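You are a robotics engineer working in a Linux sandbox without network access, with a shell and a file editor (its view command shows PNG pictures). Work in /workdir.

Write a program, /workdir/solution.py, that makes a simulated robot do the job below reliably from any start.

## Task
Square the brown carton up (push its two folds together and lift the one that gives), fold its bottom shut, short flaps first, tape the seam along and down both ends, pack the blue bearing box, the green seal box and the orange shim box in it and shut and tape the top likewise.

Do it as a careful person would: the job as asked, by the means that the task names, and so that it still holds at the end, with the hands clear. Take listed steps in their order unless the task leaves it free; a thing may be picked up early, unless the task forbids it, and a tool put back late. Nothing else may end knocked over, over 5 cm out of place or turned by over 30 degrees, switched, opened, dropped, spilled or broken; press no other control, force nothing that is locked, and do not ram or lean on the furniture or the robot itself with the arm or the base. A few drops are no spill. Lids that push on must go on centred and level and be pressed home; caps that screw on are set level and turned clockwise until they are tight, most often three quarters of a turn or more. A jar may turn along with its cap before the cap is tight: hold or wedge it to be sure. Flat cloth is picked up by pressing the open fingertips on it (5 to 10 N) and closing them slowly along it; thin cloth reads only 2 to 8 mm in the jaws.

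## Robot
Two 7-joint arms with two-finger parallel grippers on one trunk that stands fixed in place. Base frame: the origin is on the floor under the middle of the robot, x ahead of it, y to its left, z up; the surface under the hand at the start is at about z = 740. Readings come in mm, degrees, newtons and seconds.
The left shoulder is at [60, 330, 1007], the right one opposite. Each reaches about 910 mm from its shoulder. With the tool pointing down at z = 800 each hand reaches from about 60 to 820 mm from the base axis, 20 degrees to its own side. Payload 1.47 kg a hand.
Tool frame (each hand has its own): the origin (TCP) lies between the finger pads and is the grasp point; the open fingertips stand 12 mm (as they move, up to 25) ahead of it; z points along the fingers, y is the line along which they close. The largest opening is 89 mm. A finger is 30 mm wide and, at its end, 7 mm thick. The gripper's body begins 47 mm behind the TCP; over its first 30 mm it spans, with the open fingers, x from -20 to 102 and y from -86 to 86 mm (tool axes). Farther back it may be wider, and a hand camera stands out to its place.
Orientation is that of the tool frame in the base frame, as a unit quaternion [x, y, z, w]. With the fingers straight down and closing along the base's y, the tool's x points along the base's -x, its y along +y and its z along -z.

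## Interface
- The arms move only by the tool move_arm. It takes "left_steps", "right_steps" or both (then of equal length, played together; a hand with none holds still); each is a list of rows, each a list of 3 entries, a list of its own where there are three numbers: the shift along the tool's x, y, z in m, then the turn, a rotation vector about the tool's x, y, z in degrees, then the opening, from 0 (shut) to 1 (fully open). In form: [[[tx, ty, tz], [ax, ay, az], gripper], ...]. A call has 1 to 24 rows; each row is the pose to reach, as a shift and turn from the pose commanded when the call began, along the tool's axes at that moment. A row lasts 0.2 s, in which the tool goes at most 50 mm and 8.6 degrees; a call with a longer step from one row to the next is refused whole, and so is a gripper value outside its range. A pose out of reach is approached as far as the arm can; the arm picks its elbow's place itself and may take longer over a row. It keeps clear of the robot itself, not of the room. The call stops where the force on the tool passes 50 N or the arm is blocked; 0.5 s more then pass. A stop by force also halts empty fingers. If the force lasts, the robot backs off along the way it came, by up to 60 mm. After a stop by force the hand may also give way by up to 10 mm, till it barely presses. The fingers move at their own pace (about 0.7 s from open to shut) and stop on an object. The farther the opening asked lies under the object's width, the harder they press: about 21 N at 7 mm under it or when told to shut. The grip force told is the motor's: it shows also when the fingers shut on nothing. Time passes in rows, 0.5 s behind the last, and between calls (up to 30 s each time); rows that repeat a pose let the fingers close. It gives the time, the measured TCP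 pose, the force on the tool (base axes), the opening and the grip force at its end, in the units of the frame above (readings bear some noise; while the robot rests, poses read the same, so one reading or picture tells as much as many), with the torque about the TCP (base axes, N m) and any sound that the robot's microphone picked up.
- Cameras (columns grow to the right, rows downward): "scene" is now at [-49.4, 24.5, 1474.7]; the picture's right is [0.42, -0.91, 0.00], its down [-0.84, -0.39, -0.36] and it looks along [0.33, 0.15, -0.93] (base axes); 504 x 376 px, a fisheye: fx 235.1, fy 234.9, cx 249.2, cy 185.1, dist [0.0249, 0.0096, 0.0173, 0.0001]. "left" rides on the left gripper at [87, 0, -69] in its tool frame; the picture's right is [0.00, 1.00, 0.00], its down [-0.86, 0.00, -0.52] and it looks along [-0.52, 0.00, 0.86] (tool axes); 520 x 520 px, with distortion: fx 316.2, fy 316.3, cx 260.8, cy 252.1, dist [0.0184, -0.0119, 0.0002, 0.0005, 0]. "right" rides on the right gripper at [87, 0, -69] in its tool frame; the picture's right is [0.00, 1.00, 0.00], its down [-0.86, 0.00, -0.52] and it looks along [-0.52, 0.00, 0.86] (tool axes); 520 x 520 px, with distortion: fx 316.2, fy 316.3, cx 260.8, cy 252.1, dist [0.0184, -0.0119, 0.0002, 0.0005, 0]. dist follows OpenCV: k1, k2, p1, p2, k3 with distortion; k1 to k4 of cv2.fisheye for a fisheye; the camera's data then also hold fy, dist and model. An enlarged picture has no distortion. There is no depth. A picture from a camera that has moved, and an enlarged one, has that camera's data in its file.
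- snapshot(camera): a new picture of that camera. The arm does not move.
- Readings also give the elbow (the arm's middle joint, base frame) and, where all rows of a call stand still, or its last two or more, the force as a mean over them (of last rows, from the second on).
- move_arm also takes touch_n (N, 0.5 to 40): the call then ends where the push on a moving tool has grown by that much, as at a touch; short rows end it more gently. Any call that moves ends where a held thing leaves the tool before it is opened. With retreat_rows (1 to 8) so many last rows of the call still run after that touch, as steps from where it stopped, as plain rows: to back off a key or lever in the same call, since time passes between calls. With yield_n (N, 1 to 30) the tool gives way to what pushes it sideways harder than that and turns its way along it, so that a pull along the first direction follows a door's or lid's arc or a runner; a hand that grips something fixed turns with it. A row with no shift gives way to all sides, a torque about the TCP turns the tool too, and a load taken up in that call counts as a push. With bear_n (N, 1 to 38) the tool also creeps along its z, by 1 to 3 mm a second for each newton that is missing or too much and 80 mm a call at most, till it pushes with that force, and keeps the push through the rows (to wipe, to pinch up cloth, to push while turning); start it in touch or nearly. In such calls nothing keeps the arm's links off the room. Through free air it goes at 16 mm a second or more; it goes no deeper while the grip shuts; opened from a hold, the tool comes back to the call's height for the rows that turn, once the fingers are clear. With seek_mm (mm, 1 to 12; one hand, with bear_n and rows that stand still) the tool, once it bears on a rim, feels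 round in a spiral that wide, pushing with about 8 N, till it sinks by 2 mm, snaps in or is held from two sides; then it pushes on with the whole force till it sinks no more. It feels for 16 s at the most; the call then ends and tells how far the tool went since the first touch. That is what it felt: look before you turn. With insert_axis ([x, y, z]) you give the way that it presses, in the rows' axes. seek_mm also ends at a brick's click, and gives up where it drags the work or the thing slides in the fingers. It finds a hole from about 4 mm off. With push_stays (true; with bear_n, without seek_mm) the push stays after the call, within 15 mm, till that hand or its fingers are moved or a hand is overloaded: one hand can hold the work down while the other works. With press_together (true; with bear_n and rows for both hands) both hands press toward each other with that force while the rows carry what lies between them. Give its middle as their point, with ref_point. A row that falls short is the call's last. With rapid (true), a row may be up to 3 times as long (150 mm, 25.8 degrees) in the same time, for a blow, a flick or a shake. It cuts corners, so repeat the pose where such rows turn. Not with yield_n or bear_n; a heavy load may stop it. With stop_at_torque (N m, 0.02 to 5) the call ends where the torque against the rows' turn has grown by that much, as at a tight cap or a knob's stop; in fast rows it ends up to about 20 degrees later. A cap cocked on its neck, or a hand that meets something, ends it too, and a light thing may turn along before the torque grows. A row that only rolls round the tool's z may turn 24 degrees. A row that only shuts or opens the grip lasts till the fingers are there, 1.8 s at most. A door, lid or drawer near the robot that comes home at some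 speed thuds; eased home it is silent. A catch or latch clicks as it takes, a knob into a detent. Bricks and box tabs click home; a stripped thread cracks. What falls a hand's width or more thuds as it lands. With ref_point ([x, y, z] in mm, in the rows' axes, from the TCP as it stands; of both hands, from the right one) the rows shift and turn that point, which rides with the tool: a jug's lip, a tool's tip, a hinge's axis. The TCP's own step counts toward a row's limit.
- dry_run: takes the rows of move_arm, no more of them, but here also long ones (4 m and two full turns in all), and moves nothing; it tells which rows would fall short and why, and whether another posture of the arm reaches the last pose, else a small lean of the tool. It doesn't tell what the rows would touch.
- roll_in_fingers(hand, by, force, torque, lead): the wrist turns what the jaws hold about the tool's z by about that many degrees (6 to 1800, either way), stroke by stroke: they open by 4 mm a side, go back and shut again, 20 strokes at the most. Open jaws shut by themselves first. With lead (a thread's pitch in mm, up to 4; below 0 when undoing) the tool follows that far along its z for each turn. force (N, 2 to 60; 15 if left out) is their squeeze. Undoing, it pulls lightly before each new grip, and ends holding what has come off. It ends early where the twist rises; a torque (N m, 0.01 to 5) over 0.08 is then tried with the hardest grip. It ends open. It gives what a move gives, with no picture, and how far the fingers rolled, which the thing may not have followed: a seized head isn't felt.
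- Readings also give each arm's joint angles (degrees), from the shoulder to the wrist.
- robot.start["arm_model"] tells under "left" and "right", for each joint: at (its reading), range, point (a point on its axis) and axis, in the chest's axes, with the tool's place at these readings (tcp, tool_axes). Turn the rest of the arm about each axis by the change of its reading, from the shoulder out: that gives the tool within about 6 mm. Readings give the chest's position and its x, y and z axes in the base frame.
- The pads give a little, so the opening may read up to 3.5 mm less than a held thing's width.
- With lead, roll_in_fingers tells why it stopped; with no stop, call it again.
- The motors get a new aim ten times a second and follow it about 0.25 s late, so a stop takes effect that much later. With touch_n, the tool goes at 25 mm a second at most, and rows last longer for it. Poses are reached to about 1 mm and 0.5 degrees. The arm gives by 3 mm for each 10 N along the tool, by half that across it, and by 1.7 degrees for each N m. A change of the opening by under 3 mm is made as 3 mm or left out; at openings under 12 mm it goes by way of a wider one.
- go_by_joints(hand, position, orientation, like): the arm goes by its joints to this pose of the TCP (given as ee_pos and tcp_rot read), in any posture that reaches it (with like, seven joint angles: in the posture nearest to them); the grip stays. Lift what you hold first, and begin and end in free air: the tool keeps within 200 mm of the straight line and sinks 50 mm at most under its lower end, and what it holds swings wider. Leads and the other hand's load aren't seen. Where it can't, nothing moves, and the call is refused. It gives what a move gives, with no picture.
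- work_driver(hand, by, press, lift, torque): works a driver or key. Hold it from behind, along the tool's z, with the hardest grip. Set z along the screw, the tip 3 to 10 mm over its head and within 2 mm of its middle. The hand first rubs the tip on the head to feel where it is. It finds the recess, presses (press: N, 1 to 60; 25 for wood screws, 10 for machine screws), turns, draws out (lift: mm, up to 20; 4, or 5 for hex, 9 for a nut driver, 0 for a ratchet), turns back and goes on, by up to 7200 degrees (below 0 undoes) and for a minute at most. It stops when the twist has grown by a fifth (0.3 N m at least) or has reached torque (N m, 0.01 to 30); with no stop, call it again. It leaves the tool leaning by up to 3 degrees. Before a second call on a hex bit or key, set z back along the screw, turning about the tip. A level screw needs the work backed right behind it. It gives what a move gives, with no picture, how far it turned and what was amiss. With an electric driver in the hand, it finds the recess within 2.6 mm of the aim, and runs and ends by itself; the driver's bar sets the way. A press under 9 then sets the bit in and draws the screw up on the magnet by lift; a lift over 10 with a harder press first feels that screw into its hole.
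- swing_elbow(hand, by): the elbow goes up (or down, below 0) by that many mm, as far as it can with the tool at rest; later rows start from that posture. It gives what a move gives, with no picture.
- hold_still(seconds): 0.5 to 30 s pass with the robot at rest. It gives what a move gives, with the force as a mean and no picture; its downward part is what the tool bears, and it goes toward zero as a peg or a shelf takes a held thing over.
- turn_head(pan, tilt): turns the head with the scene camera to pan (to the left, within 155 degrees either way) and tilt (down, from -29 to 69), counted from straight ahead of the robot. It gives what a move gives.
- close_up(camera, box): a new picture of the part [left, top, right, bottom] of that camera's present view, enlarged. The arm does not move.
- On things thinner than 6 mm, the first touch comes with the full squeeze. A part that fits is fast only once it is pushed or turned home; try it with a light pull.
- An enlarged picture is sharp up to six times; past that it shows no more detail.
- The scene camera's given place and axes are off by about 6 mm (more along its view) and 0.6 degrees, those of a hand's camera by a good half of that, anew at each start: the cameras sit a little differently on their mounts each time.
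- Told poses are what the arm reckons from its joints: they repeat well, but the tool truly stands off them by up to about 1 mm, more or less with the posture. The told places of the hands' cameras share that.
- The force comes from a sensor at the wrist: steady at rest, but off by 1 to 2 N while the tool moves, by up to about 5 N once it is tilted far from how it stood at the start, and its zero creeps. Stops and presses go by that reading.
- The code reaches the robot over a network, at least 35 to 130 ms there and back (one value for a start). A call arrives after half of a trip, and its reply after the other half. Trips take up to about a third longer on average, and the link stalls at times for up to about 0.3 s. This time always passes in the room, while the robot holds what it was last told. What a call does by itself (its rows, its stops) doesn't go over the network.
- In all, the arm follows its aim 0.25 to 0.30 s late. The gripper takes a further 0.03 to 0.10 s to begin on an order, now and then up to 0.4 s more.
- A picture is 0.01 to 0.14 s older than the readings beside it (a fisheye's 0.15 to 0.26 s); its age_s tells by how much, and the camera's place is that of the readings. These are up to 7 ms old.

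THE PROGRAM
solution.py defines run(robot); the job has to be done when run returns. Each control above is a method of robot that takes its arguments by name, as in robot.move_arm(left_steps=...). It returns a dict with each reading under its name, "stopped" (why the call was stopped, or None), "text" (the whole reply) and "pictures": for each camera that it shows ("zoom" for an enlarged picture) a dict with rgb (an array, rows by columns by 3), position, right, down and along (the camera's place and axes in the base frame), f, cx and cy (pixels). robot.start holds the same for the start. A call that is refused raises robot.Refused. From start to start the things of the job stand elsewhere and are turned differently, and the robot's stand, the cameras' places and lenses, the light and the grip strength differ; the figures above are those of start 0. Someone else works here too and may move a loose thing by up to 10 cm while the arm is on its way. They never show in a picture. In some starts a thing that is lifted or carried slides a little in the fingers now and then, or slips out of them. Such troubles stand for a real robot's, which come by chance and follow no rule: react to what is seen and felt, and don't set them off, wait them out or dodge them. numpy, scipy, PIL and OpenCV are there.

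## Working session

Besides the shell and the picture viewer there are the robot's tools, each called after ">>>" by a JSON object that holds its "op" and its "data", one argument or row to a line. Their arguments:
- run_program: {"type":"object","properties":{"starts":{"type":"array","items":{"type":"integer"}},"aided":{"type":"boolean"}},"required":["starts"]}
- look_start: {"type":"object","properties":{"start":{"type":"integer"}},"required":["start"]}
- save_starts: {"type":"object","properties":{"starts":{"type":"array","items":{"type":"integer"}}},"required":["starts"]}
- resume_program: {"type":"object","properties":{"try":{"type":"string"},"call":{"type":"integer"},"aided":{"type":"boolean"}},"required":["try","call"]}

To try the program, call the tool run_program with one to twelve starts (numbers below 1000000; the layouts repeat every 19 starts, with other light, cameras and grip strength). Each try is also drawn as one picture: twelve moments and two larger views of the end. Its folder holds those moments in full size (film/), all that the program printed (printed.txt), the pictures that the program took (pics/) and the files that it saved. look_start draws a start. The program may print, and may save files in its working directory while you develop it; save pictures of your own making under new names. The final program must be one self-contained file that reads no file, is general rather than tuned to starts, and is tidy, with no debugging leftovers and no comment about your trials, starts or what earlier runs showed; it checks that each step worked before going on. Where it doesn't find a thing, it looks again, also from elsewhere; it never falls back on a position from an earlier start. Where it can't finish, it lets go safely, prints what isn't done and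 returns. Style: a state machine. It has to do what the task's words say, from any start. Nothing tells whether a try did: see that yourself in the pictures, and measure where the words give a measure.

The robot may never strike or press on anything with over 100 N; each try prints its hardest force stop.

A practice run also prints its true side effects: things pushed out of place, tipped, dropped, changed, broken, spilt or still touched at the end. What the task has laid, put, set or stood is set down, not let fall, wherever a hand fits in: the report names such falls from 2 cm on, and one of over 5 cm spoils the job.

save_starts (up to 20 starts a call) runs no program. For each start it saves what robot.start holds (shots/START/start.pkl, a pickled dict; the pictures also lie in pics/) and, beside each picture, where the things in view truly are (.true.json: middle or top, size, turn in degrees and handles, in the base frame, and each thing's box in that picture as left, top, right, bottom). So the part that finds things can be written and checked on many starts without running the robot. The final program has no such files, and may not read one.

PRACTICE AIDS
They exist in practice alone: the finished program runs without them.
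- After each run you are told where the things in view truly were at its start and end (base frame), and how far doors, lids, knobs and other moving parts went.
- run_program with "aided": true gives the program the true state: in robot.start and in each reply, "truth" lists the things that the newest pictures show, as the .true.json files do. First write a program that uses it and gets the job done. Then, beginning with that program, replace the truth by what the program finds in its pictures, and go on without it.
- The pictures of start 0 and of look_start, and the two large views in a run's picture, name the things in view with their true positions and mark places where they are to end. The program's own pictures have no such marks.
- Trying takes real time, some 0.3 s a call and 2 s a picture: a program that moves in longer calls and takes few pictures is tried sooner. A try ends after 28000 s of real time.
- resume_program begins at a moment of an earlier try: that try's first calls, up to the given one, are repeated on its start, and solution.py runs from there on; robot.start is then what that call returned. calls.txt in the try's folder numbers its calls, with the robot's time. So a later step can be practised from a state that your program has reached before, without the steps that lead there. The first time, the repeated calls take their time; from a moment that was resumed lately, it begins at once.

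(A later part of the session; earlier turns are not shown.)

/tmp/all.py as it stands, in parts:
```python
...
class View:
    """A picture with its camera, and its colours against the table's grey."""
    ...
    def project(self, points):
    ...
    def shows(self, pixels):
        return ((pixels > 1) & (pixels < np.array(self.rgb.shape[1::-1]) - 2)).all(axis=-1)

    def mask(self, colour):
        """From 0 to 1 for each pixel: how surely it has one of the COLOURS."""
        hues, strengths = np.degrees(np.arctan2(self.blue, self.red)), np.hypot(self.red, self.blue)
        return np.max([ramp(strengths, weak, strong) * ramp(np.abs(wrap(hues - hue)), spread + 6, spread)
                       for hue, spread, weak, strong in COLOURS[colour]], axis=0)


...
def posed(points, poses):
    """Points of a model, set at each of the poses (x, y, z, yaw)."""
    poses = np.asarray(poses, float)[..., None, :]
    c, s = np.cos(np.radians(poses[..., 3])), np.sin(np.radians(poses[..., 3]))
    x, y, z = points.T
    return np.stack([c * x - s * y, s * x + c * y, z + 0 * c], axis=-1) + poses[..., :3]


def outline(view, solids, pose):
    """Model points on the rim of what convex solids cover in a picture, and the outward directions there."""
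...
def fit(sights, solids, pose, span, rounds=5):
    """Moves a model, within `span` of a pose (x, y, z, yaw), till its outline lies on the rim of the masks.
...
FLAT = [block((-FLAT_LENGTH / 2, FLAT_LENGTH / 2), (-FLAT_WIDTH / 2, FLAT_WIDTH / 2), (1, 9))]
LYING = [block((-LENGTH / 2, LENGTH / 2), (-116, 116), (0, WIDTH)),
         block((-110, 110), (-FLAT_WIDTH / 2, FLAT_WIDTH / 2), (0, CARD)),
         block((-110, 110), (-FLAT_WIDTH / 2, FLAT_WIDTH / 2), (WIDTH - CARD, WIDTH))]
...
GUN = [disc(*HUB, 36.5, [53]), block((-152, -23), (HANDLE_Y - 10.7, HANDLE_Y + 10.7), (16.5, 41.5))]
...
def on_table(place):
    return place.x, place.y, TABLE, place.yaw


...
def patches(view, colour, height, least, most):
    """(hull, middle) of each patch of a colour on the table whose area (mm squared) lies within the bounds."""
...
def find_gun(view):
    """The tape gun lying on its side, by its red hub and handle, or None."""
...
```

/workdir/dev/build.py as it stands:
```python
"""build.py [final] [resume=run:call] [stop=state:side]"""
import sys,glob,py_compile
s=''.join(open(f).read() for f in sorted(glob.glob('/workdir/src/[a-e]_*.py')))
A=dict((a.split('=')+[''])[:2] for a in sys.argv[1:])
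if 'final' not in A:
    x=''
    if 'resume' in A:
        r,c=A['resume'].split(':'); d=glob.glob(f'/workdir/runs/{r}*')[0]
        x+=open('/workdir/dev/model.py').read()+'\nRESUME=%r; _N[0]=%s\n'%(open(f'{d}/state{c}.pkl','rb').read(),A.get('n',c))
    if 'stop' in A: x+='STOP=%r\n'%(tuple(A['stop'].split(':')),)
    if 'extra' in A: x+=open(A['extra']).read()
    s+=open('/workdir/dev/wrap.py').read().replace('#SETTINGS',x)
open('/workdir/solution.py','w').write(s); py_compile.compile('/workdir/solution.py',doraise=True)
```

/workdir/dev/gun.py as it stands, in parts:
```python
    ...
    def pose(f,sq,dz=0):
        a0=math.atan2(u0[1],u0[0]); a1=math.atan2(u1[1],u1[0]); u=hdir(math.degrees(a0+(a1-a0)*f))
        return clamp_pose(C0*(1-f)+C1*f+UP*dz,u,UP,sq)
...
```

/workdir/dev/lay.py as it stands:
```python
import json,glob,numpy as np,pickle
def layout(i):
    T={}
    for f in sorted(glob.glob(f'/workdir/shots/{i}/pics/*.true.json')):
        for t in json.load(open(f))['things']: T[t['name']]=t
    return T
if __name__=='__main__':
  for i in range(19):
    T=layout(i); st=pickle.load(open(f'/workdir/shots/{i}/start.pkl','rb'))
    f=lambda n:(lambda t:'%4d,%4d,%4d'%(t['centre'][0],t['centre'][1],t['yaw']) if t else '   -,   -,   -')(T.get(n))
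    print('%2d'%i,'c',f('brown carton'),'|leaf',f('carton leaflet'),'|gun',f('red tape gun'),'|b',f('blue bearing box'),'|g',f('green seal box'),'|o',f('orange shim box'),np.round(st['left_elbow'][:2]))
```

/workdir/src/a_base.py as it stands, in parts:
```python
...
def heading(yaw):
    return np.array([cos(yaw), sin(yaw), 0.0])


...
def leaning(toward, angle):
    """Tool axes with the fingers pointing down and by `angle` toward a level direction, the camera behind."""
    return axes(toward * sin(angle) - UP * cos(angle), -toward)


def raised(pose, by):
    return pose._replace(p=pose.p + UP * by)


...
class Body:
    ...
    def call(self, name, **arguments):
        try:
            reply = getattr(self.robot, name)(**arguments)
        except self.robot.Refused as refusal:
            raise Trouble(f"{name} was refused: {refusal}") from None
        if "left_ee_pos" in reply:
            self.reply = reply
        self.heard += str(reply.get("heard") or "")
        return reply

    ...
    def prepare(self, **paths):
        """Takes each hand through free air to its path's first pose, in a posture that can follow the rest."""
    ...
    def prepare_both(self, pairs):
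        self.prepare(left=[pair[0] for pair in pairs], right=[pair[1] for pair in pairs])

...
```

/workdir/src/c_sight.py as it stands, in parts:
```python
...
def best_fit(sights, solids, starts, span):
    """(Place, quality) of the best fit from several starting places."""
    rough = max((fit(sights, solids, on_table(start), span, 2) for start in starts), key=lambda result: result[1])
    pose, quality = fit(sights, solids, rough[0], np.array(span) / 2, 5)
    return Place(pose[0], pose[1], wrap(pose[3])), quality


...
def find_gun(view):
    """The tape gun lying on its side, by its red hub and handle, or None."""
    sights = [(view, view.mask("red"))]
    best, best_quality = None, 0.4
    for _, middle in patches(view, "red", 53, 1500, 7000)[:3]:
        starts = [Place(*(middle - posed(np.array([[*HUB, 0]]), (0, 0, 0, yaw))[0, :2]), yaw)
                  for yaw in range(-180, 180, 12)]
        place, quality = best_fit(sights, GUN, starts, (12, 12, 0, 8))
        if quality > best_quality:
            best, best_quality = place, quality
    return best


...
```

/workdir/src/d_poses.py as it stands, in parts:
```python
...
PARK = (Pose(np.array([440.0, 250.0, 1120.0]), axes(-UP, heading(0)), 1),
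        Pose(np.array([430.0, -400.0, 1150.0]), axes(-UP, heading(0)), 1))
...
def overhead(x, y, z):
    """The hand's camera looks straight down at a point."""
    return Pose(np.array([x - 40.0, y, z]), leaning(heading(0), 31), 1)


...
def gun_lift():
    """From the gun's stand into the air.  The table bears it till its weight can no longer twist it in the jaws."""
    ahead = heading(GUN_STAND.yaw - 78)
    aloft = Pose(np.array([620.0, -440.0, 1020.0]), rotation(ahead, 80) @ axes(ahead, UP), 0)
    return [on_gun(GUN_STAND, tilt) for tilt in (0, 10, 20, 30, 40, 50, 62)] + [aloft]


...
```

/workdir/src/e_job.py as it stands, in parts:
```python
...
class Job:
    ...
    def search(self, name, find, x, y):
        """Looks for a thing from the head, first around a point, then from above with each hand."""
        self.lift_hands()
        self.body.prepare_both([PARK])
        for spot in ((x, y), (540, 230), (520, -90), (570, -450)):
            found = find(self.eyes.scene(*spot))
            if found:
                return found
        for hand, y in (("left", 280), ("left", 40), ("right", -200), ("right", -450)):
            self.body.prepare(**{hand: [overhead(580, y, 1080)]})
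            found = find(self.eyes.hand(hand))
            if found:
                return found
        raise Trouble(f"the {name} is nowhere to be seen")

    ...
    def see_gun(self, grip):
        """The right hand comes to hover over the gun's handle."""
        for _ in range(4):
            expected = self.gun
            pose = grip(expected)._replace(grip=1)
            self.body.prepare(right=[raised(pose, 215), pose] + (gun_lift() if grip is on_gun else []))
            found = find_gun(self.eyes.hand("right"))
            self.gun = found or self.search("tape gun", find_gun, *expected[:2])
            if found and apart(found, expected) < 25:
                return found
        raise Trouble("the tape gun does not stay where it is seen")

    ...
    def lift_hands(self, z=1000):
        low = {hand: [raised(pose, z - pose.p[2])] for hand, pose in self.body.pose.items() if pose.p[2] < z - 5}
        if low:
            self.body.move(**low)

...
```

View /tmp/t.png

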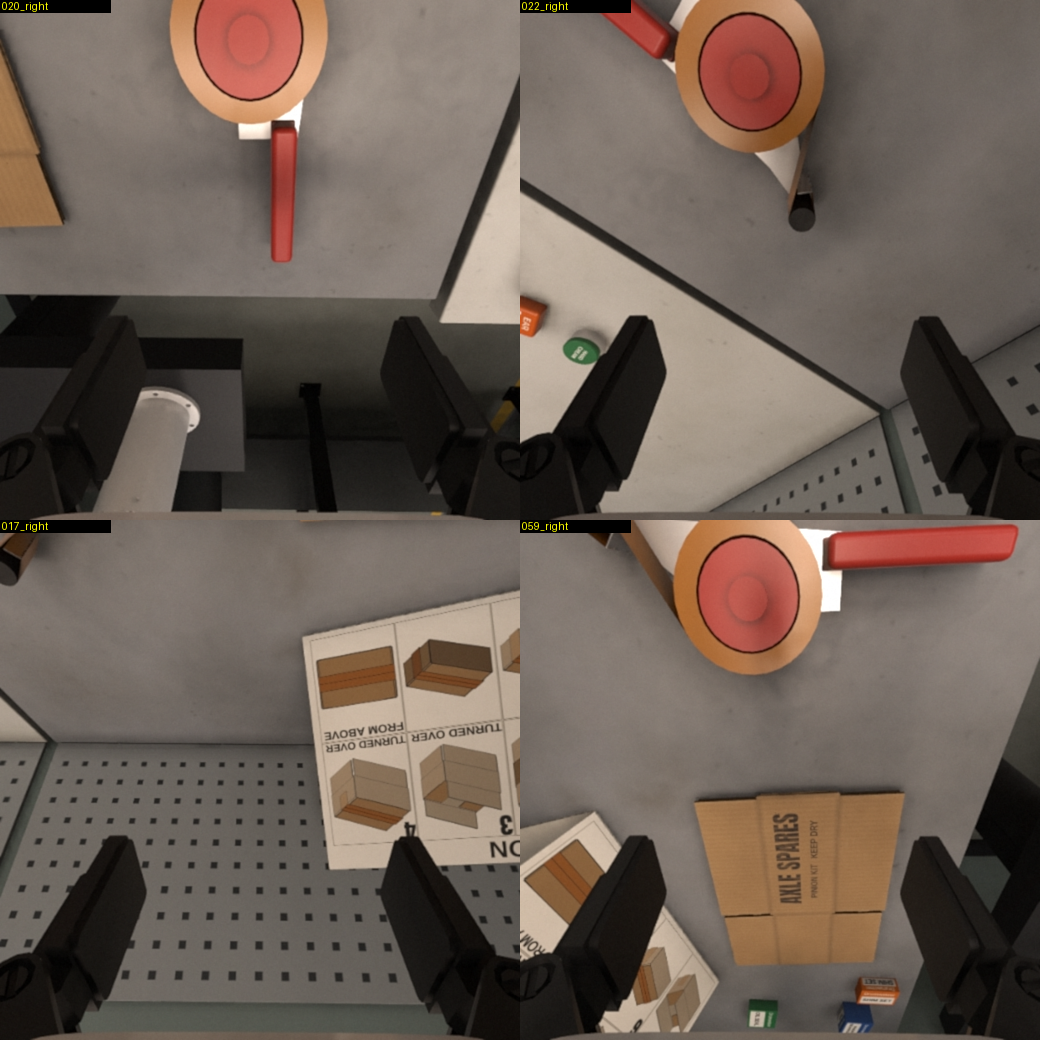

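```bash
cd /workdir && cat dev/z_survey.py dev/sv.py dev/p2.py; cat runs/035_start14/pics/020_right.json; cat dev/fake.py
```

```text
import pickle
def run(robot):
    b=Body(robot); out={}; T={}
    def snap(name,cam,box=None):
        r=b.call('snapshot',camera=cam) if box is None else b.call('close_up',camera=cam,box=box)
        for t in r.get('truth',[]): T[t['name']]=t
        out[name]=dict(pic=r['pictures']['zoom' if box else cam],tool=None if cam=='scene' else tuple(b.measured(cam)[:2]),width=None if cam=='scene' else b.width(cam))
    b.call('turn_head',pan=0,tilt=50)
    b.prepare(left=[Pose(np.array([440,250,1120.]),axes(-UP,heading(0)),1)],right=[Pose(np.array([430,-400,1150.]),axes(-UP,heading(0)),1)])
    snap('scene','scene'); snap('sl','scene',[110,95,270,255]); snap('sc','scene',[180,95,340,255]); snap('sr','scene',[270,95,430,255])
    R=leaning(heading(180),-31)
    b.prepare(left=[Pose(np.array([560,200,1060.]),R,1)],right=[Pose(np.array([560,-260,1060.]),R,1)]); snap('lhigh','left'); snap('rhigh','right')
    for n in('blue bearing box','green seal box','orange shim box'):
        if n not in T: continue
        c=np.array(T[n]['centre']); y=wrap(T[n]['yaw'],180)
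        try: b.prepare(left=[Pose(c+heading(y)*19+UP*(880-c[2]),axes(-UP,heading(y)),1)]); snap(n.split()[0],'left')
        except Trouble as e: print(n,e)
    g=T['red tape gun']; a=heading(g['yaw']); G=np.array(g['centre'])-a*42+np.cross(a,UP)*19
    b.prepare(left=[Pose(b.pose['left'].p*[1,1,0]+UP*1000,b.pose['left'].R,1)])
    try: b.prepare(right=[Pose(G+UP*200,axes(-UP*cos(7)-a*sin(7),-a),1)]); snap('gun','right')
    except Trouble as e: print('gun',e)
    b.prepare(left=[Pose(np.array([495,250,1030.]),leaning(heading(-90),20),1)],right=[Pose(np.array([495,-230,1030.]),leaning(heading(90),20),1)]); snap('lready','left'); snap('rready','right')
    b.move(left=[b.pose['left']._replace(grip=0)],right=[b.pose['right']._replace(grip=0)],dwell=5)
    out['truth']=T; out['force']=b.reply['left_gripper_force'],b.reply['right_gripper_force']; print(out['force'],b.joints('left').round(),b.joints('right').round())
    pickle.dump(out,open('survey.pkl','wb'))
import pickle,glob,json,numpy as np
def surveys():
    out={}
    for f in sorted(glob.glob('/workdir/runs/03[234]_start*/survey.pkl')):
        out[int(f.split('start')[1].split('/')[0])]=pickle.load(open(f,'rb'))
    return dict(sorted(out.items()))
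import sys,time; sys.path.insert(0,'/workdir/dev')
from sv import *
exec(''.join(open('/workdir/src/'+f).read() for f in('a_base.py','b_view.py','c_sight.py')))
S=surveys()
N={'blue':'blue bearing box','green':'green seal box','orange':'orange shim box'}
def err(p,t,per=360,du=0):
    if p is None: return 'NONE'
    c=np.array(t['centre'])+du*heading(t['yaw'])
    return '%3d,%3d,%3d'%(round(p.x-c[0]),round(p.y-c[1]),round(wrap(p.yaw-t['yaw'],per)))+('' if len(p)==3 or p.size==tuple(t['size']) else '!')
if __name__=='__main__':
  for i,d in S.items():
    T=d['truth']; t0=time.time(); V={n:View(d[n]['pic'],5) for n in('scene','sl','sc','sr')}
    g=find_gun(V['sr']); L=T.get('carton leaflet')
    if L: C=posed(block((-210,0,210),(-96,),(0,)),(*L['centre'][:2],0,L['yaw']))[:,0].round()
    print(i,'gun',err(find_gun(V['scene']),T['red tape gun']),err(g,T['red tape gun']),'flat',*[err(find_flat(V[n]),T['brown carton'],360,75) for n in('scene','sc')],'box',*[err(find_box(V[n],c,g),T[N[c]],90 if c=='blue' else 180) for n in('sl',) for c in N],free_depth(V['sc']),C,round(time.time()-t0,1),sep='|')
{"position": [555.6, -492.6, 1056.8], "right": [0.0077, -1.0, -0.0006], "down": [-0.8572, -0.0069, 0.5149], "along": [-0.5149, -0.0035, -0.8572], "f": 316.2, "cx": 260.8, "cy": 252.1, "fy": 316.3, "dist": [0.0184, -0.0119, 0.0002, 0.0005, 0], "model": "radial", "age_s": 0.091}import sys,pickle,time,glob; sys.path.insert(0,'/workdir/dev')
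from sv import surveys
from lay import layout
exec(compile(''.join(open(f).read() for f in sorted(glob.glob('/workdir/src/[a-e]_*.py'))),'/tmp/all.py','exec'))
open('/tmp/all.py','w').write(''.join(open(f).read() for f in sorted(glob.glob('/workdir/src/[a-e]_*.py'))))
N={'blue':'blue bearing box','green':'green seal box','orange':'orange shim box'}
def balls(arm,q,g):
    p,R,pts,ax=arm.forward(q); B=[]
    for a,b,r,n in((pts[1],pts[2],55,6),(pts[2],pts[3],52,2),(pts[3],pts[4],48,8),(pts[4],pts[6],48,3),(pts[6],p-R[:,2]*90,42,3)):
        B+=[(*(a+(b-a)*f),r) for f in np.linspace(0,1,n)]
    w=45+40*g
    for l,r in(((0,w-10,-49),12),((0,10-w,-49),12),((0,28,-66),24),((0,-28,-66),24),((86,0,-78),20),((55,0,-85),18),((-36,0,-100),20),((0,g*44+4,0),12),((0,-g*44-4,0),12)):
        B.append((*(p+R@np.array(l,float)),r))
    return np.array(B)
def gunballs(p,R):
    L=[((x,0,4),14) for x in np.linspace(-19,100,6)]+[((-78+33*cos(k),27+33*sin(k),10),26) for k in range(0,360,45)]+[((-183,-33,25),24),((-150,-20,22),24)]
    return np.array([(*(p+R@(np.array(l,float)*[1,SG,1])),r) for l,r in L])
SG=1
def swiv(arm,q):
    P=arm.forward(q)[2]; d=unit(P[4]-P[1]); e=P[3]-P[1]; e=unit(e-d*(e@d)); u=unit(UP-d*d[2])
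    return math.degrees(math.atan2(np.cross(u,e)@d,u@e))
class Fake:
    class Refused(Exception): pass
    def __init__(s,i,T):
        s.start=pickle.load(open(f'/workdir/shots/{i}/start.pkl','rb')); s.arms={h:Arm(s.start,h) for h in HANDS}
        s.q={h:np.array(s.start[h+'_joint angles'],float) for h in HANDS}; s.g=dict.fromkeys(HANDS,1.)
        s.cmd={h:s.arms[h].forward(s.q[h])[:2] for h in HANDS}; s.leaf=T.get('carton leaflet'); s.log={}; s.state=''; s.clock=0; s.calls=0; s.gun=False; s.trace=False
    def reply(s,text=''):
        r=dict(stopped=None,text=text,heard='rip snap'); s.calls+=1
        for h in HANDS:
            p,R=s.cmd[h]; r.update({h+'_ee_pos':p,h+'_tcp_rot':Rotation.from_matrix(R).as_quat(),h+'_joint angles':s.q[h],h+'_width':s.g[h]*88.9,h+'_wrist_force':[0,5 if h=='left' else -5,10]})
        if s.trace: print(s.state,s.cmd['left'][0].round(),s.q['left'].round(),s.cmd['right'][0].round(),s.q['right'].round(),s.now)
        return r
    def note(s):
        B={h:balls(s.arms[h],s.q[h],s.g[h]) for h in HANDS}; m={}
        if s.gun: B['right']=np.vstack([B['right'],gunballs(*s.cmd['right'])])
        for h in HANDS:
            a=s.arms[h]; mg=np.minimum(s.q[h]-a.low,a.high-s.q[h]); m['lim'+h[0]]=mg.min()
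        m['wall']=425-s.arms['left'].elbow_out(s.q['left'])
        A=np.vstack([B['left'][3:],B['right'][3:]]); m['mast']=(np.hypot(A[:,0]+97,A[:,1])-A[:,3]).min()-48
        m['arms']=(np.linalg.norm(B['left'][:,None,:3]-B['right'][None,:,:3],axis=2)-B['left'][:,None,3]-B['right'][None,:,3]).min()
        if s.leaf:
            P=posed(block(np.arange(-210,211,15),[-96],np.arange(0,266,19))@np.array([[1,0,0],[0,1,0],[0,.5,1]]),(*s.leaf['centre'][:2],740,s.leaf['yaw']))
            m['leaf']=(np.linalg.norm(A[:,None,:3]-P[None],axis=2)-A[:,None,3]).min()
        L=s.log.setdefault(s.state,{}); s.now={k:round(v) for k,v in m.items() if v<60}
        for k,v in m.items(): L[k]=min(L.get(k,999),v)
    def move_arm(s,touch_n=None,**k):
        base=dict(s.cmd); text=''
        for i in range(len(next(iter(k.values())))):
            for name,rows in k.items():
                h=name[:-6]; d,r,g=rows[i]; p=base[h][0]+base[h][1]@np.array(d)*1000; R=base[h][1]@Rotation.from_rotvec(r,degrees=True).as_matrix()
                for ps in subdivide([Pose(*s.cmd[h],0)],[[Pose(p,R,0)]],16,3)[0]:
                    q=s.arms[h].solve(ps,s.q[h],25)
                    if q is None: print('  IK fail',s.state,h,p.round(),s.q[h].round()); return s.reply('out of reach')
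                    s.q[h]=q
                s.cmd[h]=(p,R); s.g[h]=g
            s.note(); s.clock+=.2
        s.clock+=.6
        return s.reply(text)
    def go_by_joints(s,hand,position,orientation,like):
        q0=s.q[hand]
        for f in np.linspace(0,1,12): s.q[hand]=q0+(np.array(like)-q0)*f; s.note()
        s.cmd[hand]=(np.array(position),Rotation.from_quat(orientation).as_matrix()); s.clock+=3.5
        s.log[s.state]['J']=s.log[s.state].get('J',0)+1
        return s.reply()
    def swing_elbow(s,hand,by):
        a=s.arms[hand]; q=s.q[hand]; pose=Pose(*s.cmd[hand],0)
        for i in range(60):
            w=swiv(a,q)
            if abs(w)<8: break
            pc,Rc,pts,axs=a.forward(q); n=np.linalg.svd(np.vstack([np.cross(axs,pc-pts).T/200,axs.T]))[2][-1]
            if abs(swiv(a,q+n*.1))>abs(w): n=-n
            q2=a.solve(pose,q+n*2)
            if q2 is None: break
            q=q2
        s.q[hand]=q; s.note(); s.clock+=1
        return s.reply()
    def turn_head(s,**k): return s.reply()
class FakeEyes:
    scene_error=np.zeros(3)
    def __init__(s,b): pass
    def aim_head(s,*a): pass
    def scene(s,*a): pass
    def hand(s,*a): pass
def test(i,T,trace=None,full=False):
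    global Eyes,find_gun,find_flat,find_box,free_depth,handle_in_jaws,taped
    Eyes=FakeEyes; r=Fake(i,T); job=Job(r); P=lambda t,du=0:Place(*(np.array(t['centre'])+du*heading(t['yaw']))[:2],t['yaw'])
    find_gun=lambda v:job.gun or P(T['red tape gun']); find_flat=lambda v:P(T['brown carton'],75); handle_in_jaws=lambda *a:None; taped=lambda *a:1
    find_box=lambda v,c,g=None:job.boxes.get(c) or Box(*P(T[N[c]]),BOX_SIZES[c]); L=T.get('carton leaflet')
    free_depth=lambda v:posed(block((-210,210),(-96,),(0,)),(*L['centre'][:2],0,L['yaw']))[:,0].min()+10 if L else 850
    job.outline_from_ends=lambda s,p:p
    def close_on(h,g,w,n): job.body.set_grip(h,w/88.9); job.body.holds[h]=1e-3; r.gun=h=='right' and r.state.startswith('tape')
    job.close_on=close_on; rel=job.release
    def release(h,g): r.gun=False; rel(h,g)
    job.release=release
    state='survey'; t0=time.time(); seq=[]
    while state!='done' and len(seq)<60:
        r.state=state+('2' if job.side=='top' else ''); seq.append(state); r.trace=r.state==trace
        try: state=getattr(job,state)()
        except Trouble as e: print('  TROUBLE',i,r.state,e); break
    lim=dict(liml=5,limr=5,wall=20,mast=15,arms=15,leaf=20)
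    print(i,state,'clock',round(r.clock),'calls',r.calls,'cpu',round(time.time()-t0),'moves',seq.count('clear')-1+seq.count('pack')-4,'J',sum(L.get('J',0) for L in r.log.values()),{s:d for s,d in((s,{k:round(v) for k,v in L.items() if k in lim and (full or v<lim[k])}) for s,L in r.log.items()) if d},flush=True)
if __name__=='__main__':
    S={i:d['truth'] for i,d in surveys().items()}
    for i in(4,12):
        S[i]=layout(i)
    ids=[int(a) for a in sys.argv[1].split(',')] if len(sys.argv)>1 else sorted(S)
    if len(ids)==1: test(ids[0],S[ids[0]],sys.argv[2] if len(sys.argv)>2 else None)
    else:
        from multiprocessing import Pool
        Pool(2).starmap(test,[(i,S[i]) for i in ids],1)
```

```bash
cd /workdir && cat > dev/pic.py <<'E'
import sys,json,glob,pickle; sys.path.insert(0,'/workdir/dev')
from PIL import Image
_s=''.join(open(f).read() for f in sorted(glob.glob('/workdir/src/[a-e]_*.py'))); open('/tmp/all.py','w').write(_s); exec(compile(_s,'/tmp/all.py','exec'))
def path(run,name): return glob.glob(f'/workdir/runs/{run}*/pics/{name}*.png')[0]
def load(run,name=None,slack=0):
    f=path(run,name) if name else run; d=json.load(open(f[:-3]+'json')); d['rgb']=np.array(Image.open(f).convert('RGB')); return View(d,slack)
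def draw(view,solids,pose,im=None,col=(0,255,0)):
    im=view.rgb.copy() if im is None else im
    pts,_=outline(view,solids,np.array(pose,float))
    if len(pts):
        for p in view.project(posed(pts,pose)): cv2.circle(im,tuple(int(round(x)) for x in p),1,col,-1)
    return im
def show(ims,cols=3,out='/tmp/t.png',k=1):
    ims=[np.dstack([(i*255).astype(np.uint8)]*3) if i.ndim==2 else i for i in ims]
    h=max(i.shape[0] for i in ims); w=max(i.shape[1] for i in ims); cols=min(cols,len(ims))
    W=np.zeros((h*((len(ims)+cols-1)//cols),w*cols,3),np.uint8)
    for n,i in enumerate(ims): W[h*(n//cols):h*(n//cols)+i.shape[0],w*(n%cols):w*(n%cols)+i.shape[1]]=i
    Image.fromarray(cv2.resize(W,None,fx=k,fy=k,interpolation=cv2.INTER_AREA)).save(out)
E
python3 - <<'E'
import sys; sys.path.insert(0,'/workdir/dev')
exec(open('/workdir/dev/pic.py').read())
v=load('035','020_right')
print([(m.round(),cv2.contourArea(h)) for h,m in patches(v,'red',53,100,70000)])
g=find_gun(v); print(g)
print(fit([(v,v.mask('red'))],GUN,(534,-492,740,1),(6,6,0,4)))
show([draw(v,GUN,on_table(g),draw(v,GUN,(534,-492,740,1)),(0,0,255)),v.mask('red')])
E
```

```text
[(array([ 563., -484.]), 9008.5), (array([ 450., -513.]), 3177.5)]
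Place(x=np.float64(598.1849678973591), y=np.float64(-505.03717892807657), yaw=np.float64(131.24212826992698))
(array([ 530.68369647, -494.08537668,  740.        ,    1.33057851]), np.float64(0.8213505336216518))
```

View /tmp/t.png

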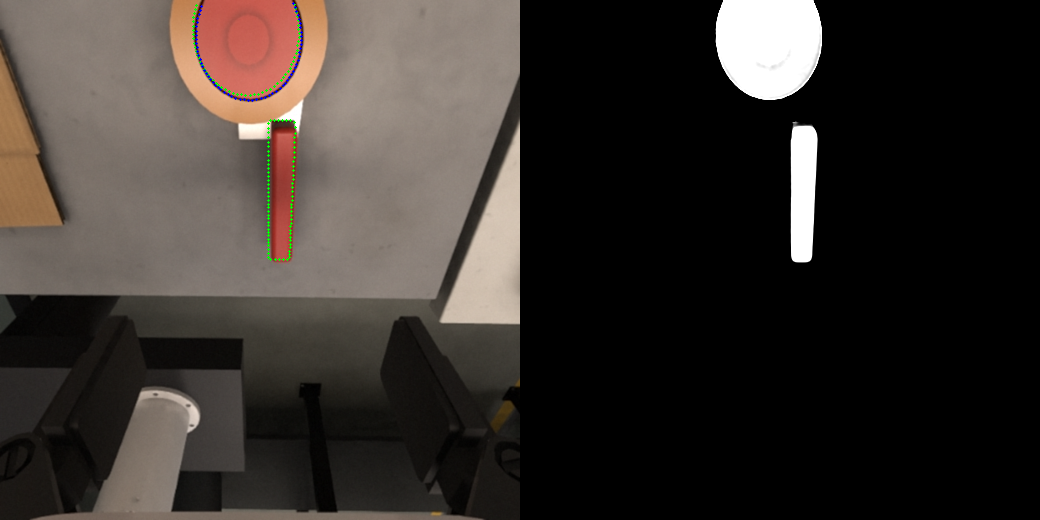

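```bash
cd /workdir && python3 - <<'E'
import re
def sub(f,a,b):
    s=open(f).read(); assert s.count(a)==1,(f,a,s.count(a)); open(f,'w').write(s.replace(a,b))
sub('src/d_poses.py',"leaning(heading(0), 31), 1)","leaning(heading(180), -31), 1)")
sub('src/c_sight.py',"""        place, quality = best_fit(sights, GUN, starts, (12, 12, 0, 8))
        if quality > best_quality:""","""        place, quality = best_fit(sights, GUN, starts, (12, 12, 0, 8))
        if quality > best_quality:""")
sub('src/c_sight.py',"""                  for yaw in range(-180, 180, 12)]
""","""                  for yaw in range(-180, 180, 12)]
        starts = [start for start in starts
                  if view.shows(view.project(posed(GUN[1], on_table(start)).mean(axis=0)))] or starts
""")
sub('src/e_job.py',"""            self.body.prepare(right=[raised(pose, 215), pose] + (gun_lift() if grip is on_gun else []))""",
"""            hover = raised(pose._replace(p=pose.p + pose.R[:, 0] * 45), 210)
            self.body.prepare(right=[hover, raised(pose, 60), pose] + (gun_lift() if grip is on_gun else []))""")
E
cat > dev/ed.py <<'E'
def sub(f,a,b):
    f='/workdir/src/'+{'a':'a_base','b':'b_view','c':'c_sight','d':'d_poses','e':'e_job'}[f]+'.py'
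    s=open(f).read(); assert s.count(a)==1,(f,a,s.count(a)); open(f,'w').write(s.replace(a,b))
E
python3 dev/build.py && python3 dev/fake.py 14,15,1,8
```

```text
15 done clock 641 calls 291 cpu 6 moves 1 J 24 {'survey': {'wall': 4}, 'stand': {'wall': 17}, 'tape': {'wall': 5, 'leaf': 2}, 'tape2': {'wall': 17, 'leaf': 2}}
14 done clock 621 calls 287 cpu 6 moves 1 J 19 {'survey': {'wall': -5}, 'tape': {'wall': 14}}
1 done clock 595 calls 274 cpu 5 moves 0 J 16 {'survey': {'wall': -78}}
8 done clock 614 calls 284 cpu 5 moves 1 J 15 {'survey': {'wall': -34}}
```

```bash
cd /workdir && python3 - <<'E'
import pickle,glob
for f in sorted(glob.glob('shots/*/start.pkl'),key=lambda f:int(f.split('/')[1])):
    s=pickle.load(open(f,'rb')); print(f.split('/')[1],[round(x) for x in s['left_ee_pos']],[round(x) for x in s['right_ee_pos']],[round(x) for x in s['left_elbow']],end=' | ')
exec(open('dev/ed.py').read())
sub('e','''        self.lift_hands()
        self.body.prepare_both([PARK])
        for spot''','''        self.lift_hands(1000 if self.carton else 900)
        self.body.prepare_both([PARK])
        for spot''')
E
python3 dev/build.py
```

```text
0 [462, 218, 1066] [611, -262, 981] [62, 367, 1302] | 1 [380, 264, 1059] [380, -90, 1061] [-4, 447, 1273] | 2 [414, 206, 1046] [620, -236, 982] [15, 357, 1300] | 3 [401, 231, 1062] [456, -73, 1015] [17, 416, 1289] | 4 [388, 252, 1051] [461, -43, 1028] [-9, 410, 1285] | 5 [409, 217, 1056] [412, -211, 1082] [7, 361, 1298] | 6 [427, 241, 1005] [427, -178, 1051] [18, 352, 1301] | 7 [470, 227, 994] [412, -212, 1072] [71, 361, 1303] | 8 [413, 209, 1061] [456, -78, 1004] [32, 402, 1295] | 9 [404, 227, 1038] [434, -162, 1018] [-1, 364, 1296] | 10 [402, 229, 1041] [437, -153, 1022] [-3, 366, 1296] | 11 [414, 208, 1069] [380, -97, 1068] [13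, 359, 1300] | 12 [418, 199, 1037] [434, -159, 1048] [20, 354, 1301] | 13 [422, 190, 1070] [435, -158, 1072] [33, 368, 1301] | 14 [464, 263, 988] [552, -178, 983] [57, 366, 1303] | 15 [383, 260, 1078] [383, -81, 1080] [-31, 357, 1289] | 16 [421, 195, 1052] [441, -139, 1041] [23, 353, 1302] | 17 [422, 190, 1062] [488, -241, 1001] [34, 368, 1301] | 18 [481, 231, 988] [426, -182, 1074] [75, 339, 1304] | 
```

>>> {"op": "run_program", "data": {
  "starts": [14],
  "aided": true
}}

```text
start 14: the program ran to its end; ended at 280 s after 129 calls; force stops 0; side effects: none; picture: runs/036_start14/film.png
truly, at the start (base frame, mm): brown carton middle [520.0, -17.0, 742.0], turned -88.0 degrees; blue bearing box middle [411.0, 273.0, 758.0], turned 81.0 degrees; brown carton inside top [478.0, -19.0, 818.0], turned -88.0 degrees; green seal box middle [598.0, 271.0, 750.0], turned 84.0 degrees; orange shim box middle [378.0, 175.0, 752.0], turned 175.0 degrees; brown carton back wall middle [526.0, -167.0, 751.0], turned to 178.0 degrees (shut 90.0, open 0.0); brown carton back top flap middle [612.0, -164.0, 751.0], turned to 0.0 degrees (shut 90.0, open 0.0); brown carton back bottom flap middle [440.0, -171.0, 751.0], turned to 0.0 degrees (shut 90.0, open 0.0); brown carton front top flap middle [606.0, -14.0, 742.0], turned to 0.0 degrees (shut 90.0, open 0.0); brown carton left wall middle [518.0, 18.0, 748.0], turned to 2.0 degrees (shut 90.0, open 0.0); brown carton front bottom flap middle [433.0, -21.0, 742.0], turned to 0.0 degrees (shut 90.0, open 0.0); brown carton left top flap middle [601.0, 21.0, 748.0], turned to 0.0 degrees (shut 90.0, open 0.0); brown carton left bottom flap middle [436.0, 14.0, 748.0], turned to 0.0 degrees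 (shut 90.0, open 0.0); carton leaflet middle [822.0, -24.0, 873.0], turned -75.0 degrees; red tape gun middle [534.0, -492.0, 769.0], turned 1.0 degrees
truly, at the end (base frame, mm): brown carton middle [506.0, -27.0, 742.0], turned -91.0 degrees; blue bearing box middle [411.0, 273.0, 758.0], turned 81.0 degrees; green seal box middle [598.0, 271.0, 750.0], turned 84.0 degrees; orange shim box middle [511.0, 340.0, 752.0], turned -180.0 degrees; brown carton left bottom flap middle [426.0, 77.0, 818.0], turned to 0.0 degrees (shut 90.0, open 0.0); brown carton left wall middle [508.0, 75.0, 818.0], turned to 83.1 degrees (shut 90.0, open 0.0); brown carton back bottom flap middle [419.0, -43.0, 894.0], turned to 0.0 degrees (shut 90.0, open 0.0); brown carton back wall middle [506.0, -45.0, 894.0], turned to 96.9 degrees (shut 90.0, open 0.0); brown carton left top flap middle [591.0, 74.0, 818.0], turned to 0.0 degrees (shut 90.0, open 0.0); brown carton back top flap middle [592.0, -47.0, 894.0], turned to 0.0 degrees (shut 90.0, open 0.0)
truly, parts that move: brown carton back wall turns from 90 (shut) to 0 (open) degrees: 178 at the start, 45.4 to 178 on the way, 96.9 at the end; brown carton back top flap turns from 90 (shut) to 0 (open) degrees: 0 at the start, 0 to 0 on the way, 0 at the end; brown carton back bottom flap turns from 90 (shut) to 0 (open) degrees: 0 at the start, 0 to 0 on the way, 0 at the end; brown carton front top flap turns from 90 (shut) to 0 (open) degrees: 0 at the start, 0 to 0.1 on the way, 0.1 at the end; brown carton left wall turns from 90 (shut) to 0 (open) degrees: 2 at the start, 2 to 134.6 on the way, 83.1 at the end; brown carton front bottom flap turns from 90 (shut) to 0 (open) degrees: 0 at the start, 0 to 0.3 on the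 way, 0.3 at the end; brown carton left top flap turns from 90 (shut) to 0 (open) degrees: 0 at the start, 0 to 0 on the way, 0 at the end; brown carton left bottom flap turns from 90 (shut) to 0 (open) degrees: 0 at the start, 0 to 0 on the way, 0 at the end
stand: the carton does not stay where it is seen
stand: the carton does not stay where it is seen
stand: the carton does not stay where it is seen
stand: the carton does not stay where it is seen
Not done: the job stopped at 'stand', on the carton's bottom.
```

```bash
cd /workdir && cut -c1-200 runs/036_start14/log.txt | head -130; ls runs/036_start14/pics | grep png | tr '\n' ' '
```

```text
0 STATE survey bottom 0.0
3     go l(440,250,1120) F(0,0,0) w89 q(12,-17,0,109,0,88,12)   
4     go r(430,-401,1150) F(0,0,0) w89 q(-47,-20,28,104,10,94,-20)   
5   find red tape (512,-475,1)  (534,-492,769,1,0)
8   find green (584,276,83) ((75, 58, 20),) (598,271,750,84,0)
9   find orange (364,182,-6) ((70, 48, 24),) (378,175,752,175,0)
10   find blue (398,279,-10) ((56, 56, 36),) (411,273,758,81,0)
11     mo l(619,130,1074) F(1,0,0) w89 r(620,-298,1074) F(0,0,1) w89   
13   see (507,-83,-87) -> (524,-93,-88) 0.47 C(523,-92,746) -88/0 lW2
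13 STATE park_gun bottom 11.8
14     mo r(515,-493,983) F(0,0,0) w89   
15   find red tape (533,-493,1)  (534,-492,769,1,0)
16     mo r(537,-511,982) F(0,0,0) w89   
17   find red tape (534,-493,1)  (534,-492,769,1,0)
18     mo r(493,-511,818) F(0,0,0) w45   
19     mo r(494,-512,773) F(0,0,0) w45   
20     mo r(493,-512,773) F(1,1,0) w22   
21     mo r(585,-527,773) F(0,1,0) w22   
22     mo r(585,-527,774) F(0,0,0) w45   
23     mo r(584,-526,989) F(0,0,0) w45   
24     mo r(607,-488,984) F(0,0,0) w89   
25   find red tape (590,-485,60)  (590,-483,769,60,0)
25 STATE clear bottom 30.2
26     go l(380,172,984) F(0,0,0) w89 q(11,-23,13,136,6,66,16)   
27     mo l(380,173,890) F(0,0,0) w89   
28   find orange (376,176,-4) ((70, 48, 24),) (378,175,752,175,0)
29     mo l(375,176,818) F(0,0,0) w59   
30     mo l(376,176,773) F(0,0,0) w59   
31     mo l(376,176,773) F(0,0,0) w48   
32     mo l(510,340,782) F(0,0,-1) w48   
33     mo l(510,340,773) F(0,0,1) w48  stopped in row 4 (left hand): the force on the tool changed by as much 
34     mo l(510,340,773) F(0,0,0) w62   
35     mo l(509,341,985) F(0,0,0) w62   
35 STATE clear bottom 47.9
35 STATE align bottom 47.9
36     go r(524,-293,950) F(0,0,0) w89 q(-14,1,10,120,22,62,75)   
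37     mo l(524,108,951) F(0,0,-1) w89   
39   see (524,-93,-88) -> (520,-98,-87) 0.46 C(523,-92,746) -88/0 lW2
40     mo l(518,1,957) F(0,0,0) w31 r(523,-197,957) F(0,0,0) w31   
41     mo l(518,3,791) F(0,0,0) w31 r(522,-198,792) F(0,0,0) w31   
42     mo l(519,2,777) F(-3,3,10) w32 r(523,-198,780) F(-5,-1,18) w32   
43     mo l(502,-5,777) F(3,1,8) w30 r(500,-205,780) F(5,1,13) w32   
44     mo l(498,-5,787) F(0,0,-1) w32 r(492,-206,787) F(0,0,0) w31  stopped in row 2 (right hand): the held thing left the tool; the comma 
45     mo l(497,-5,787) F(0,0,0) w32 r(493,-206,787) F(0,0,0) w31   
46     mo l(497,-4,930) F(0,0,0) w32 r(492,-205,930) F(0,0,0) w31   
46 STATE align bottom 67.3
47     mo l(494,95,950) F(0,0,-1) w89 r(495,-305,950) F(0,0,0) w89   
49   see (495,-105,-90) -> (503,-104,-91) 0.48 C(504,-100,746) -92/0 lW2
49 STATE square bottom 68.7
50     mo l(506,96,950) F(0,0,0) w89 r(500,-305,950) F(0,0,0) w89   
51     mo l(506,106,778) F(0,0,0) w49 r(500,-314,784) F(0,0,0) w49   
52     mo l(506,107,764) F(-1,0,2) w49 r(500,-314,769) F(0,0,0) w49   
53     mo l(507,98,764) F(-3,17,7) w50 r(501,-305,769) F(0,-16,0) w49   
54     mo l(507,98,764) F(-3,15,6) w49 r(501,-296,816) F(0,-14,3) w49   
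55     mo l(507,98,764) F(0,4,3) w49 r(501,-274,859) F(1,-5,2) w49   
56     mo l(505,50,902) F(-1,2,0) w49 r(503,-201,907) F(-1,-4,7) w49   
57     mo l(504,18,933) F(-1,1,-1) w49 r(504,-180,911) F(0,-2,8) w49   
58     mo l(506,106,770) F(-1,2,-1) w49 r(504,-155,914) F(1,0,9) w50   
59     mo l(507,114,771) F(0,0,-1) w49   
60     mo l(506,135,791) F(0,0,-1) w49 r(502,-185,928) F(1,0,0) w49   
61     mo l(506,135,951) F(0,-1,-1) w49 r(502,-185,950) F(0,0,0) w49   
61 STATE stand bottom 102.4
62     mo l(506,183,1011) F(0,0,0) w89 r(501,-243,1011) F(0,0,1) w89   
64   see (504,-29,-91) -> (504,-43,-91) 0.38 C(506,-36,818) -91/0 lW83
65     mo l(441,250,1120) F(0,0,0) w89 r(430,-400,1150) F(0,0,0) w89   
67     mo l(512,166,1009) F(0,0,0) w89 r(500,-259,1010) F(0,0,0) w89   
69   see (506,-47,-92) -> (505,-42,-91) 0.38 C(506,-36,818) -91/0 lW83
70     mo l(440,250,1121) F(0,0,0) w89 r(430,-400,1150) F(0,0,0) w89   
72     mo l(514,165,1010) F(0,0,-1) w89 r(499,-260,1010) F(0,0,0) w89   
74   see (506,-47,-92) -> (505,-43,-91) 0.37 C(506,-36,818) -91/0 lW83
75     mo l(439,251,1120) F(0,0,0) w89 r(429,-400,1149) F(0,0,0) w89   
76 TROUBLE the carton does not stay where it is seen
76 STATE let_go bottom 138.5
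77     mo l(439,251,1160) F(0,0,0) w89   
78     mo r(428,-400,1190) F(0,0,0) w89   
78 STATE stand bottom 145.1
79     mo l(513,166,1010) F(0,-1,-1) w89 r(499,-260,1010) F(0,0,0) w89   
81   see (506,-47,-92) -> (505,-42,-91) 0.38 C(506,-36,818) -91/0 lW83
82     mo l(440,249,1121) F(0,0,0) w89 r(429,-401,1149) F(0,0,0) w89   
84     mo l(513,167,1009) F(0,0,-1) w89 r(499,-259,1010) F(0,0,0) w89   
86   see (506,-47,-92) -> (505,-42,-91) 0.38 C(506,-36,818) -91/0 lW83
87     mo l(441,250,1120) F(0,0,0) w89 r(430,-400,1151) F(1,0,0) w89   
89     mo l(512,165,1010) F(0,0,-1) w89 r(500,-260,1009) F(0,0,0) w89   
91   see (506,-47,-92) -> (505,-42,-91) 0.38 C(506,-36,818) -91/0 lW83
92     mo l(441,250,1120) F(0,0,0) w89 r(429,-400,1149) F(1,0,0) w89   
93 TROUBLE the carton does not stay where it is seen
93 STATE let_go bottom 183.5
94     mo l(440,250,1160) F(0,0,0) w89   
95     mo r(430,-400,1189) F(1,0,0) w89   
95 STATE stand bottom 190.0
96     mo l(513,166,1011) F(0,0,-1) w89 r(499,-259,1011) F(0,0,0) w89   
98   see (506,-47,-92) -> (505,-43,-91) 0.37 C(506,-36,818) -91/0 lW83
99     mo l(439,250,1120) F(0,0,0) w89 r(430,-401,1150) F(0,0,0) w89   
101     mo l(514,167,1010) F(0,0,-1) w89 r(499,-259,1011) F(0,0,0) w89   
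103   see (506,-47,-92) -> (504,-43,-91) 0.37 C(506,-36,818) -91/0 lW83
104     mo l(439,249,1120) F(0,0,0) w89 r(429,-400,1150) F(0,0,0) w89   
106     mo l(514,166,1010) F(0,0,-1) w89 r(499,-259,1010) F(0,0,0) w89   
108   see (506,-47,-92) -> (505,-42,-91) 0.38 C(506,-36,818) -91/0 lW83
109     mo l(439,250,1120) F(0,0,0) w89 r(430,-401,1151) F(1,0,0) w89   
110 TROUBLE the carton does not stay where it is seen
110 STATE let_go bottom 228.3
111     mo l(439,250,1159) F(0,0,0) w89   
112     mo r(430,-401,1190) F(1,0,1) w89   
112 STATE stand bottom 234.5
113     mo l(512,166,1009) F(0,0,0) w89 r(500,-259,1010) F(0,0,0) w89   
115   see (506,-47,-92) -> (505,-42,-91) 0.38 C(506,-36,818) -91/0 lW83
116     mo l(440,250,1120) F(0,0,0) w89 r(430,-400,1150) F(0,0,0) w89   
118     mo l(514,166,1010) F(0,0,0) w89 r(499,-260,1010) F(0,0,0) w89   
120   see (506,-47,-92) -> (504,-42,-91) 0.37 C(506,-36,818) -91/0 lW83
121     mo l(440,250,1121) F(0,0,0) w89 r(430,-400,1150) F(0,0,0) w89   
123     mo l(512,166,1010) F(0,0,-1) w89 r(500,-259,1010) F(1,0,0) w89   
125   see (506,-47,-92) -> (505,-44,-91) 0.37 C(506,-36,818) -91/0 lW83
126     mo l(440,250,1120) F(0,0,0) w89 r(430,-400,1150) F(0,0,0) w89   
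127 TROUBLE the carton does not stay where it is seen
127 STATE let_go bottom 273.2
128     mo l(440,250,1160) F(0,0,0) w89   
129     mo r(429,-400,1190) F(0,0,0) w89   
129 END 279.5 dict_keys(['left', 'right'])
000_left.png 000_right.png 000_scene.png 002_scene.png 006_zoom.png 007_zoom.png 008_zoom.png 009_zoom.png 010_zoom.png 011_zoom.png 013_left.png 014_right.png 017_right.png 019_right.png 029_right.png 033_left.png 046_left.png 047_right.png 058_left.png 059_right.png 079_left.png 080_right.png 083_zoom.png 086_left.png 087_right.png 090_zoom.png 093_left.png 094_right.png 097_zoom.png 102_left.png 103_right.png 105_zoom.png 108_left.png 109_right.png 112_zoom.png 114_left.png 115_right.png 118_zoom.png 123_left.png 124_right.png 126_zoom.png 129_left.png 130_right.png 132_zoom.png 135_left.png 136_right.png 138_zoom.png 143_left.png 144_right.png 146_zoom.png 149_left.png 150_right.png 152_zoom.png 155_left.png 156_right.png 158_zoom.png 
```

```bash
cd /workdir && python3 - <<'E'
exec(open('/workdir/dev/pic.py').read())
ims=[];ms=[]
for n,sol,p in(('013_left',FLAT,(523,-92,740,-88)),('046_left',FLAT,(523,-92,740,-88)),('079_left',LYING,(506,-36,740,-91)),('080_right',LYING,(506,-36,740,-91))):
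    v=load('036',n); ims.append(draw(v,sol,p)); ms.append(v.mask('brown'))
show(ims+ms,4,k=0.9)
E
```

```text
(no output)
```

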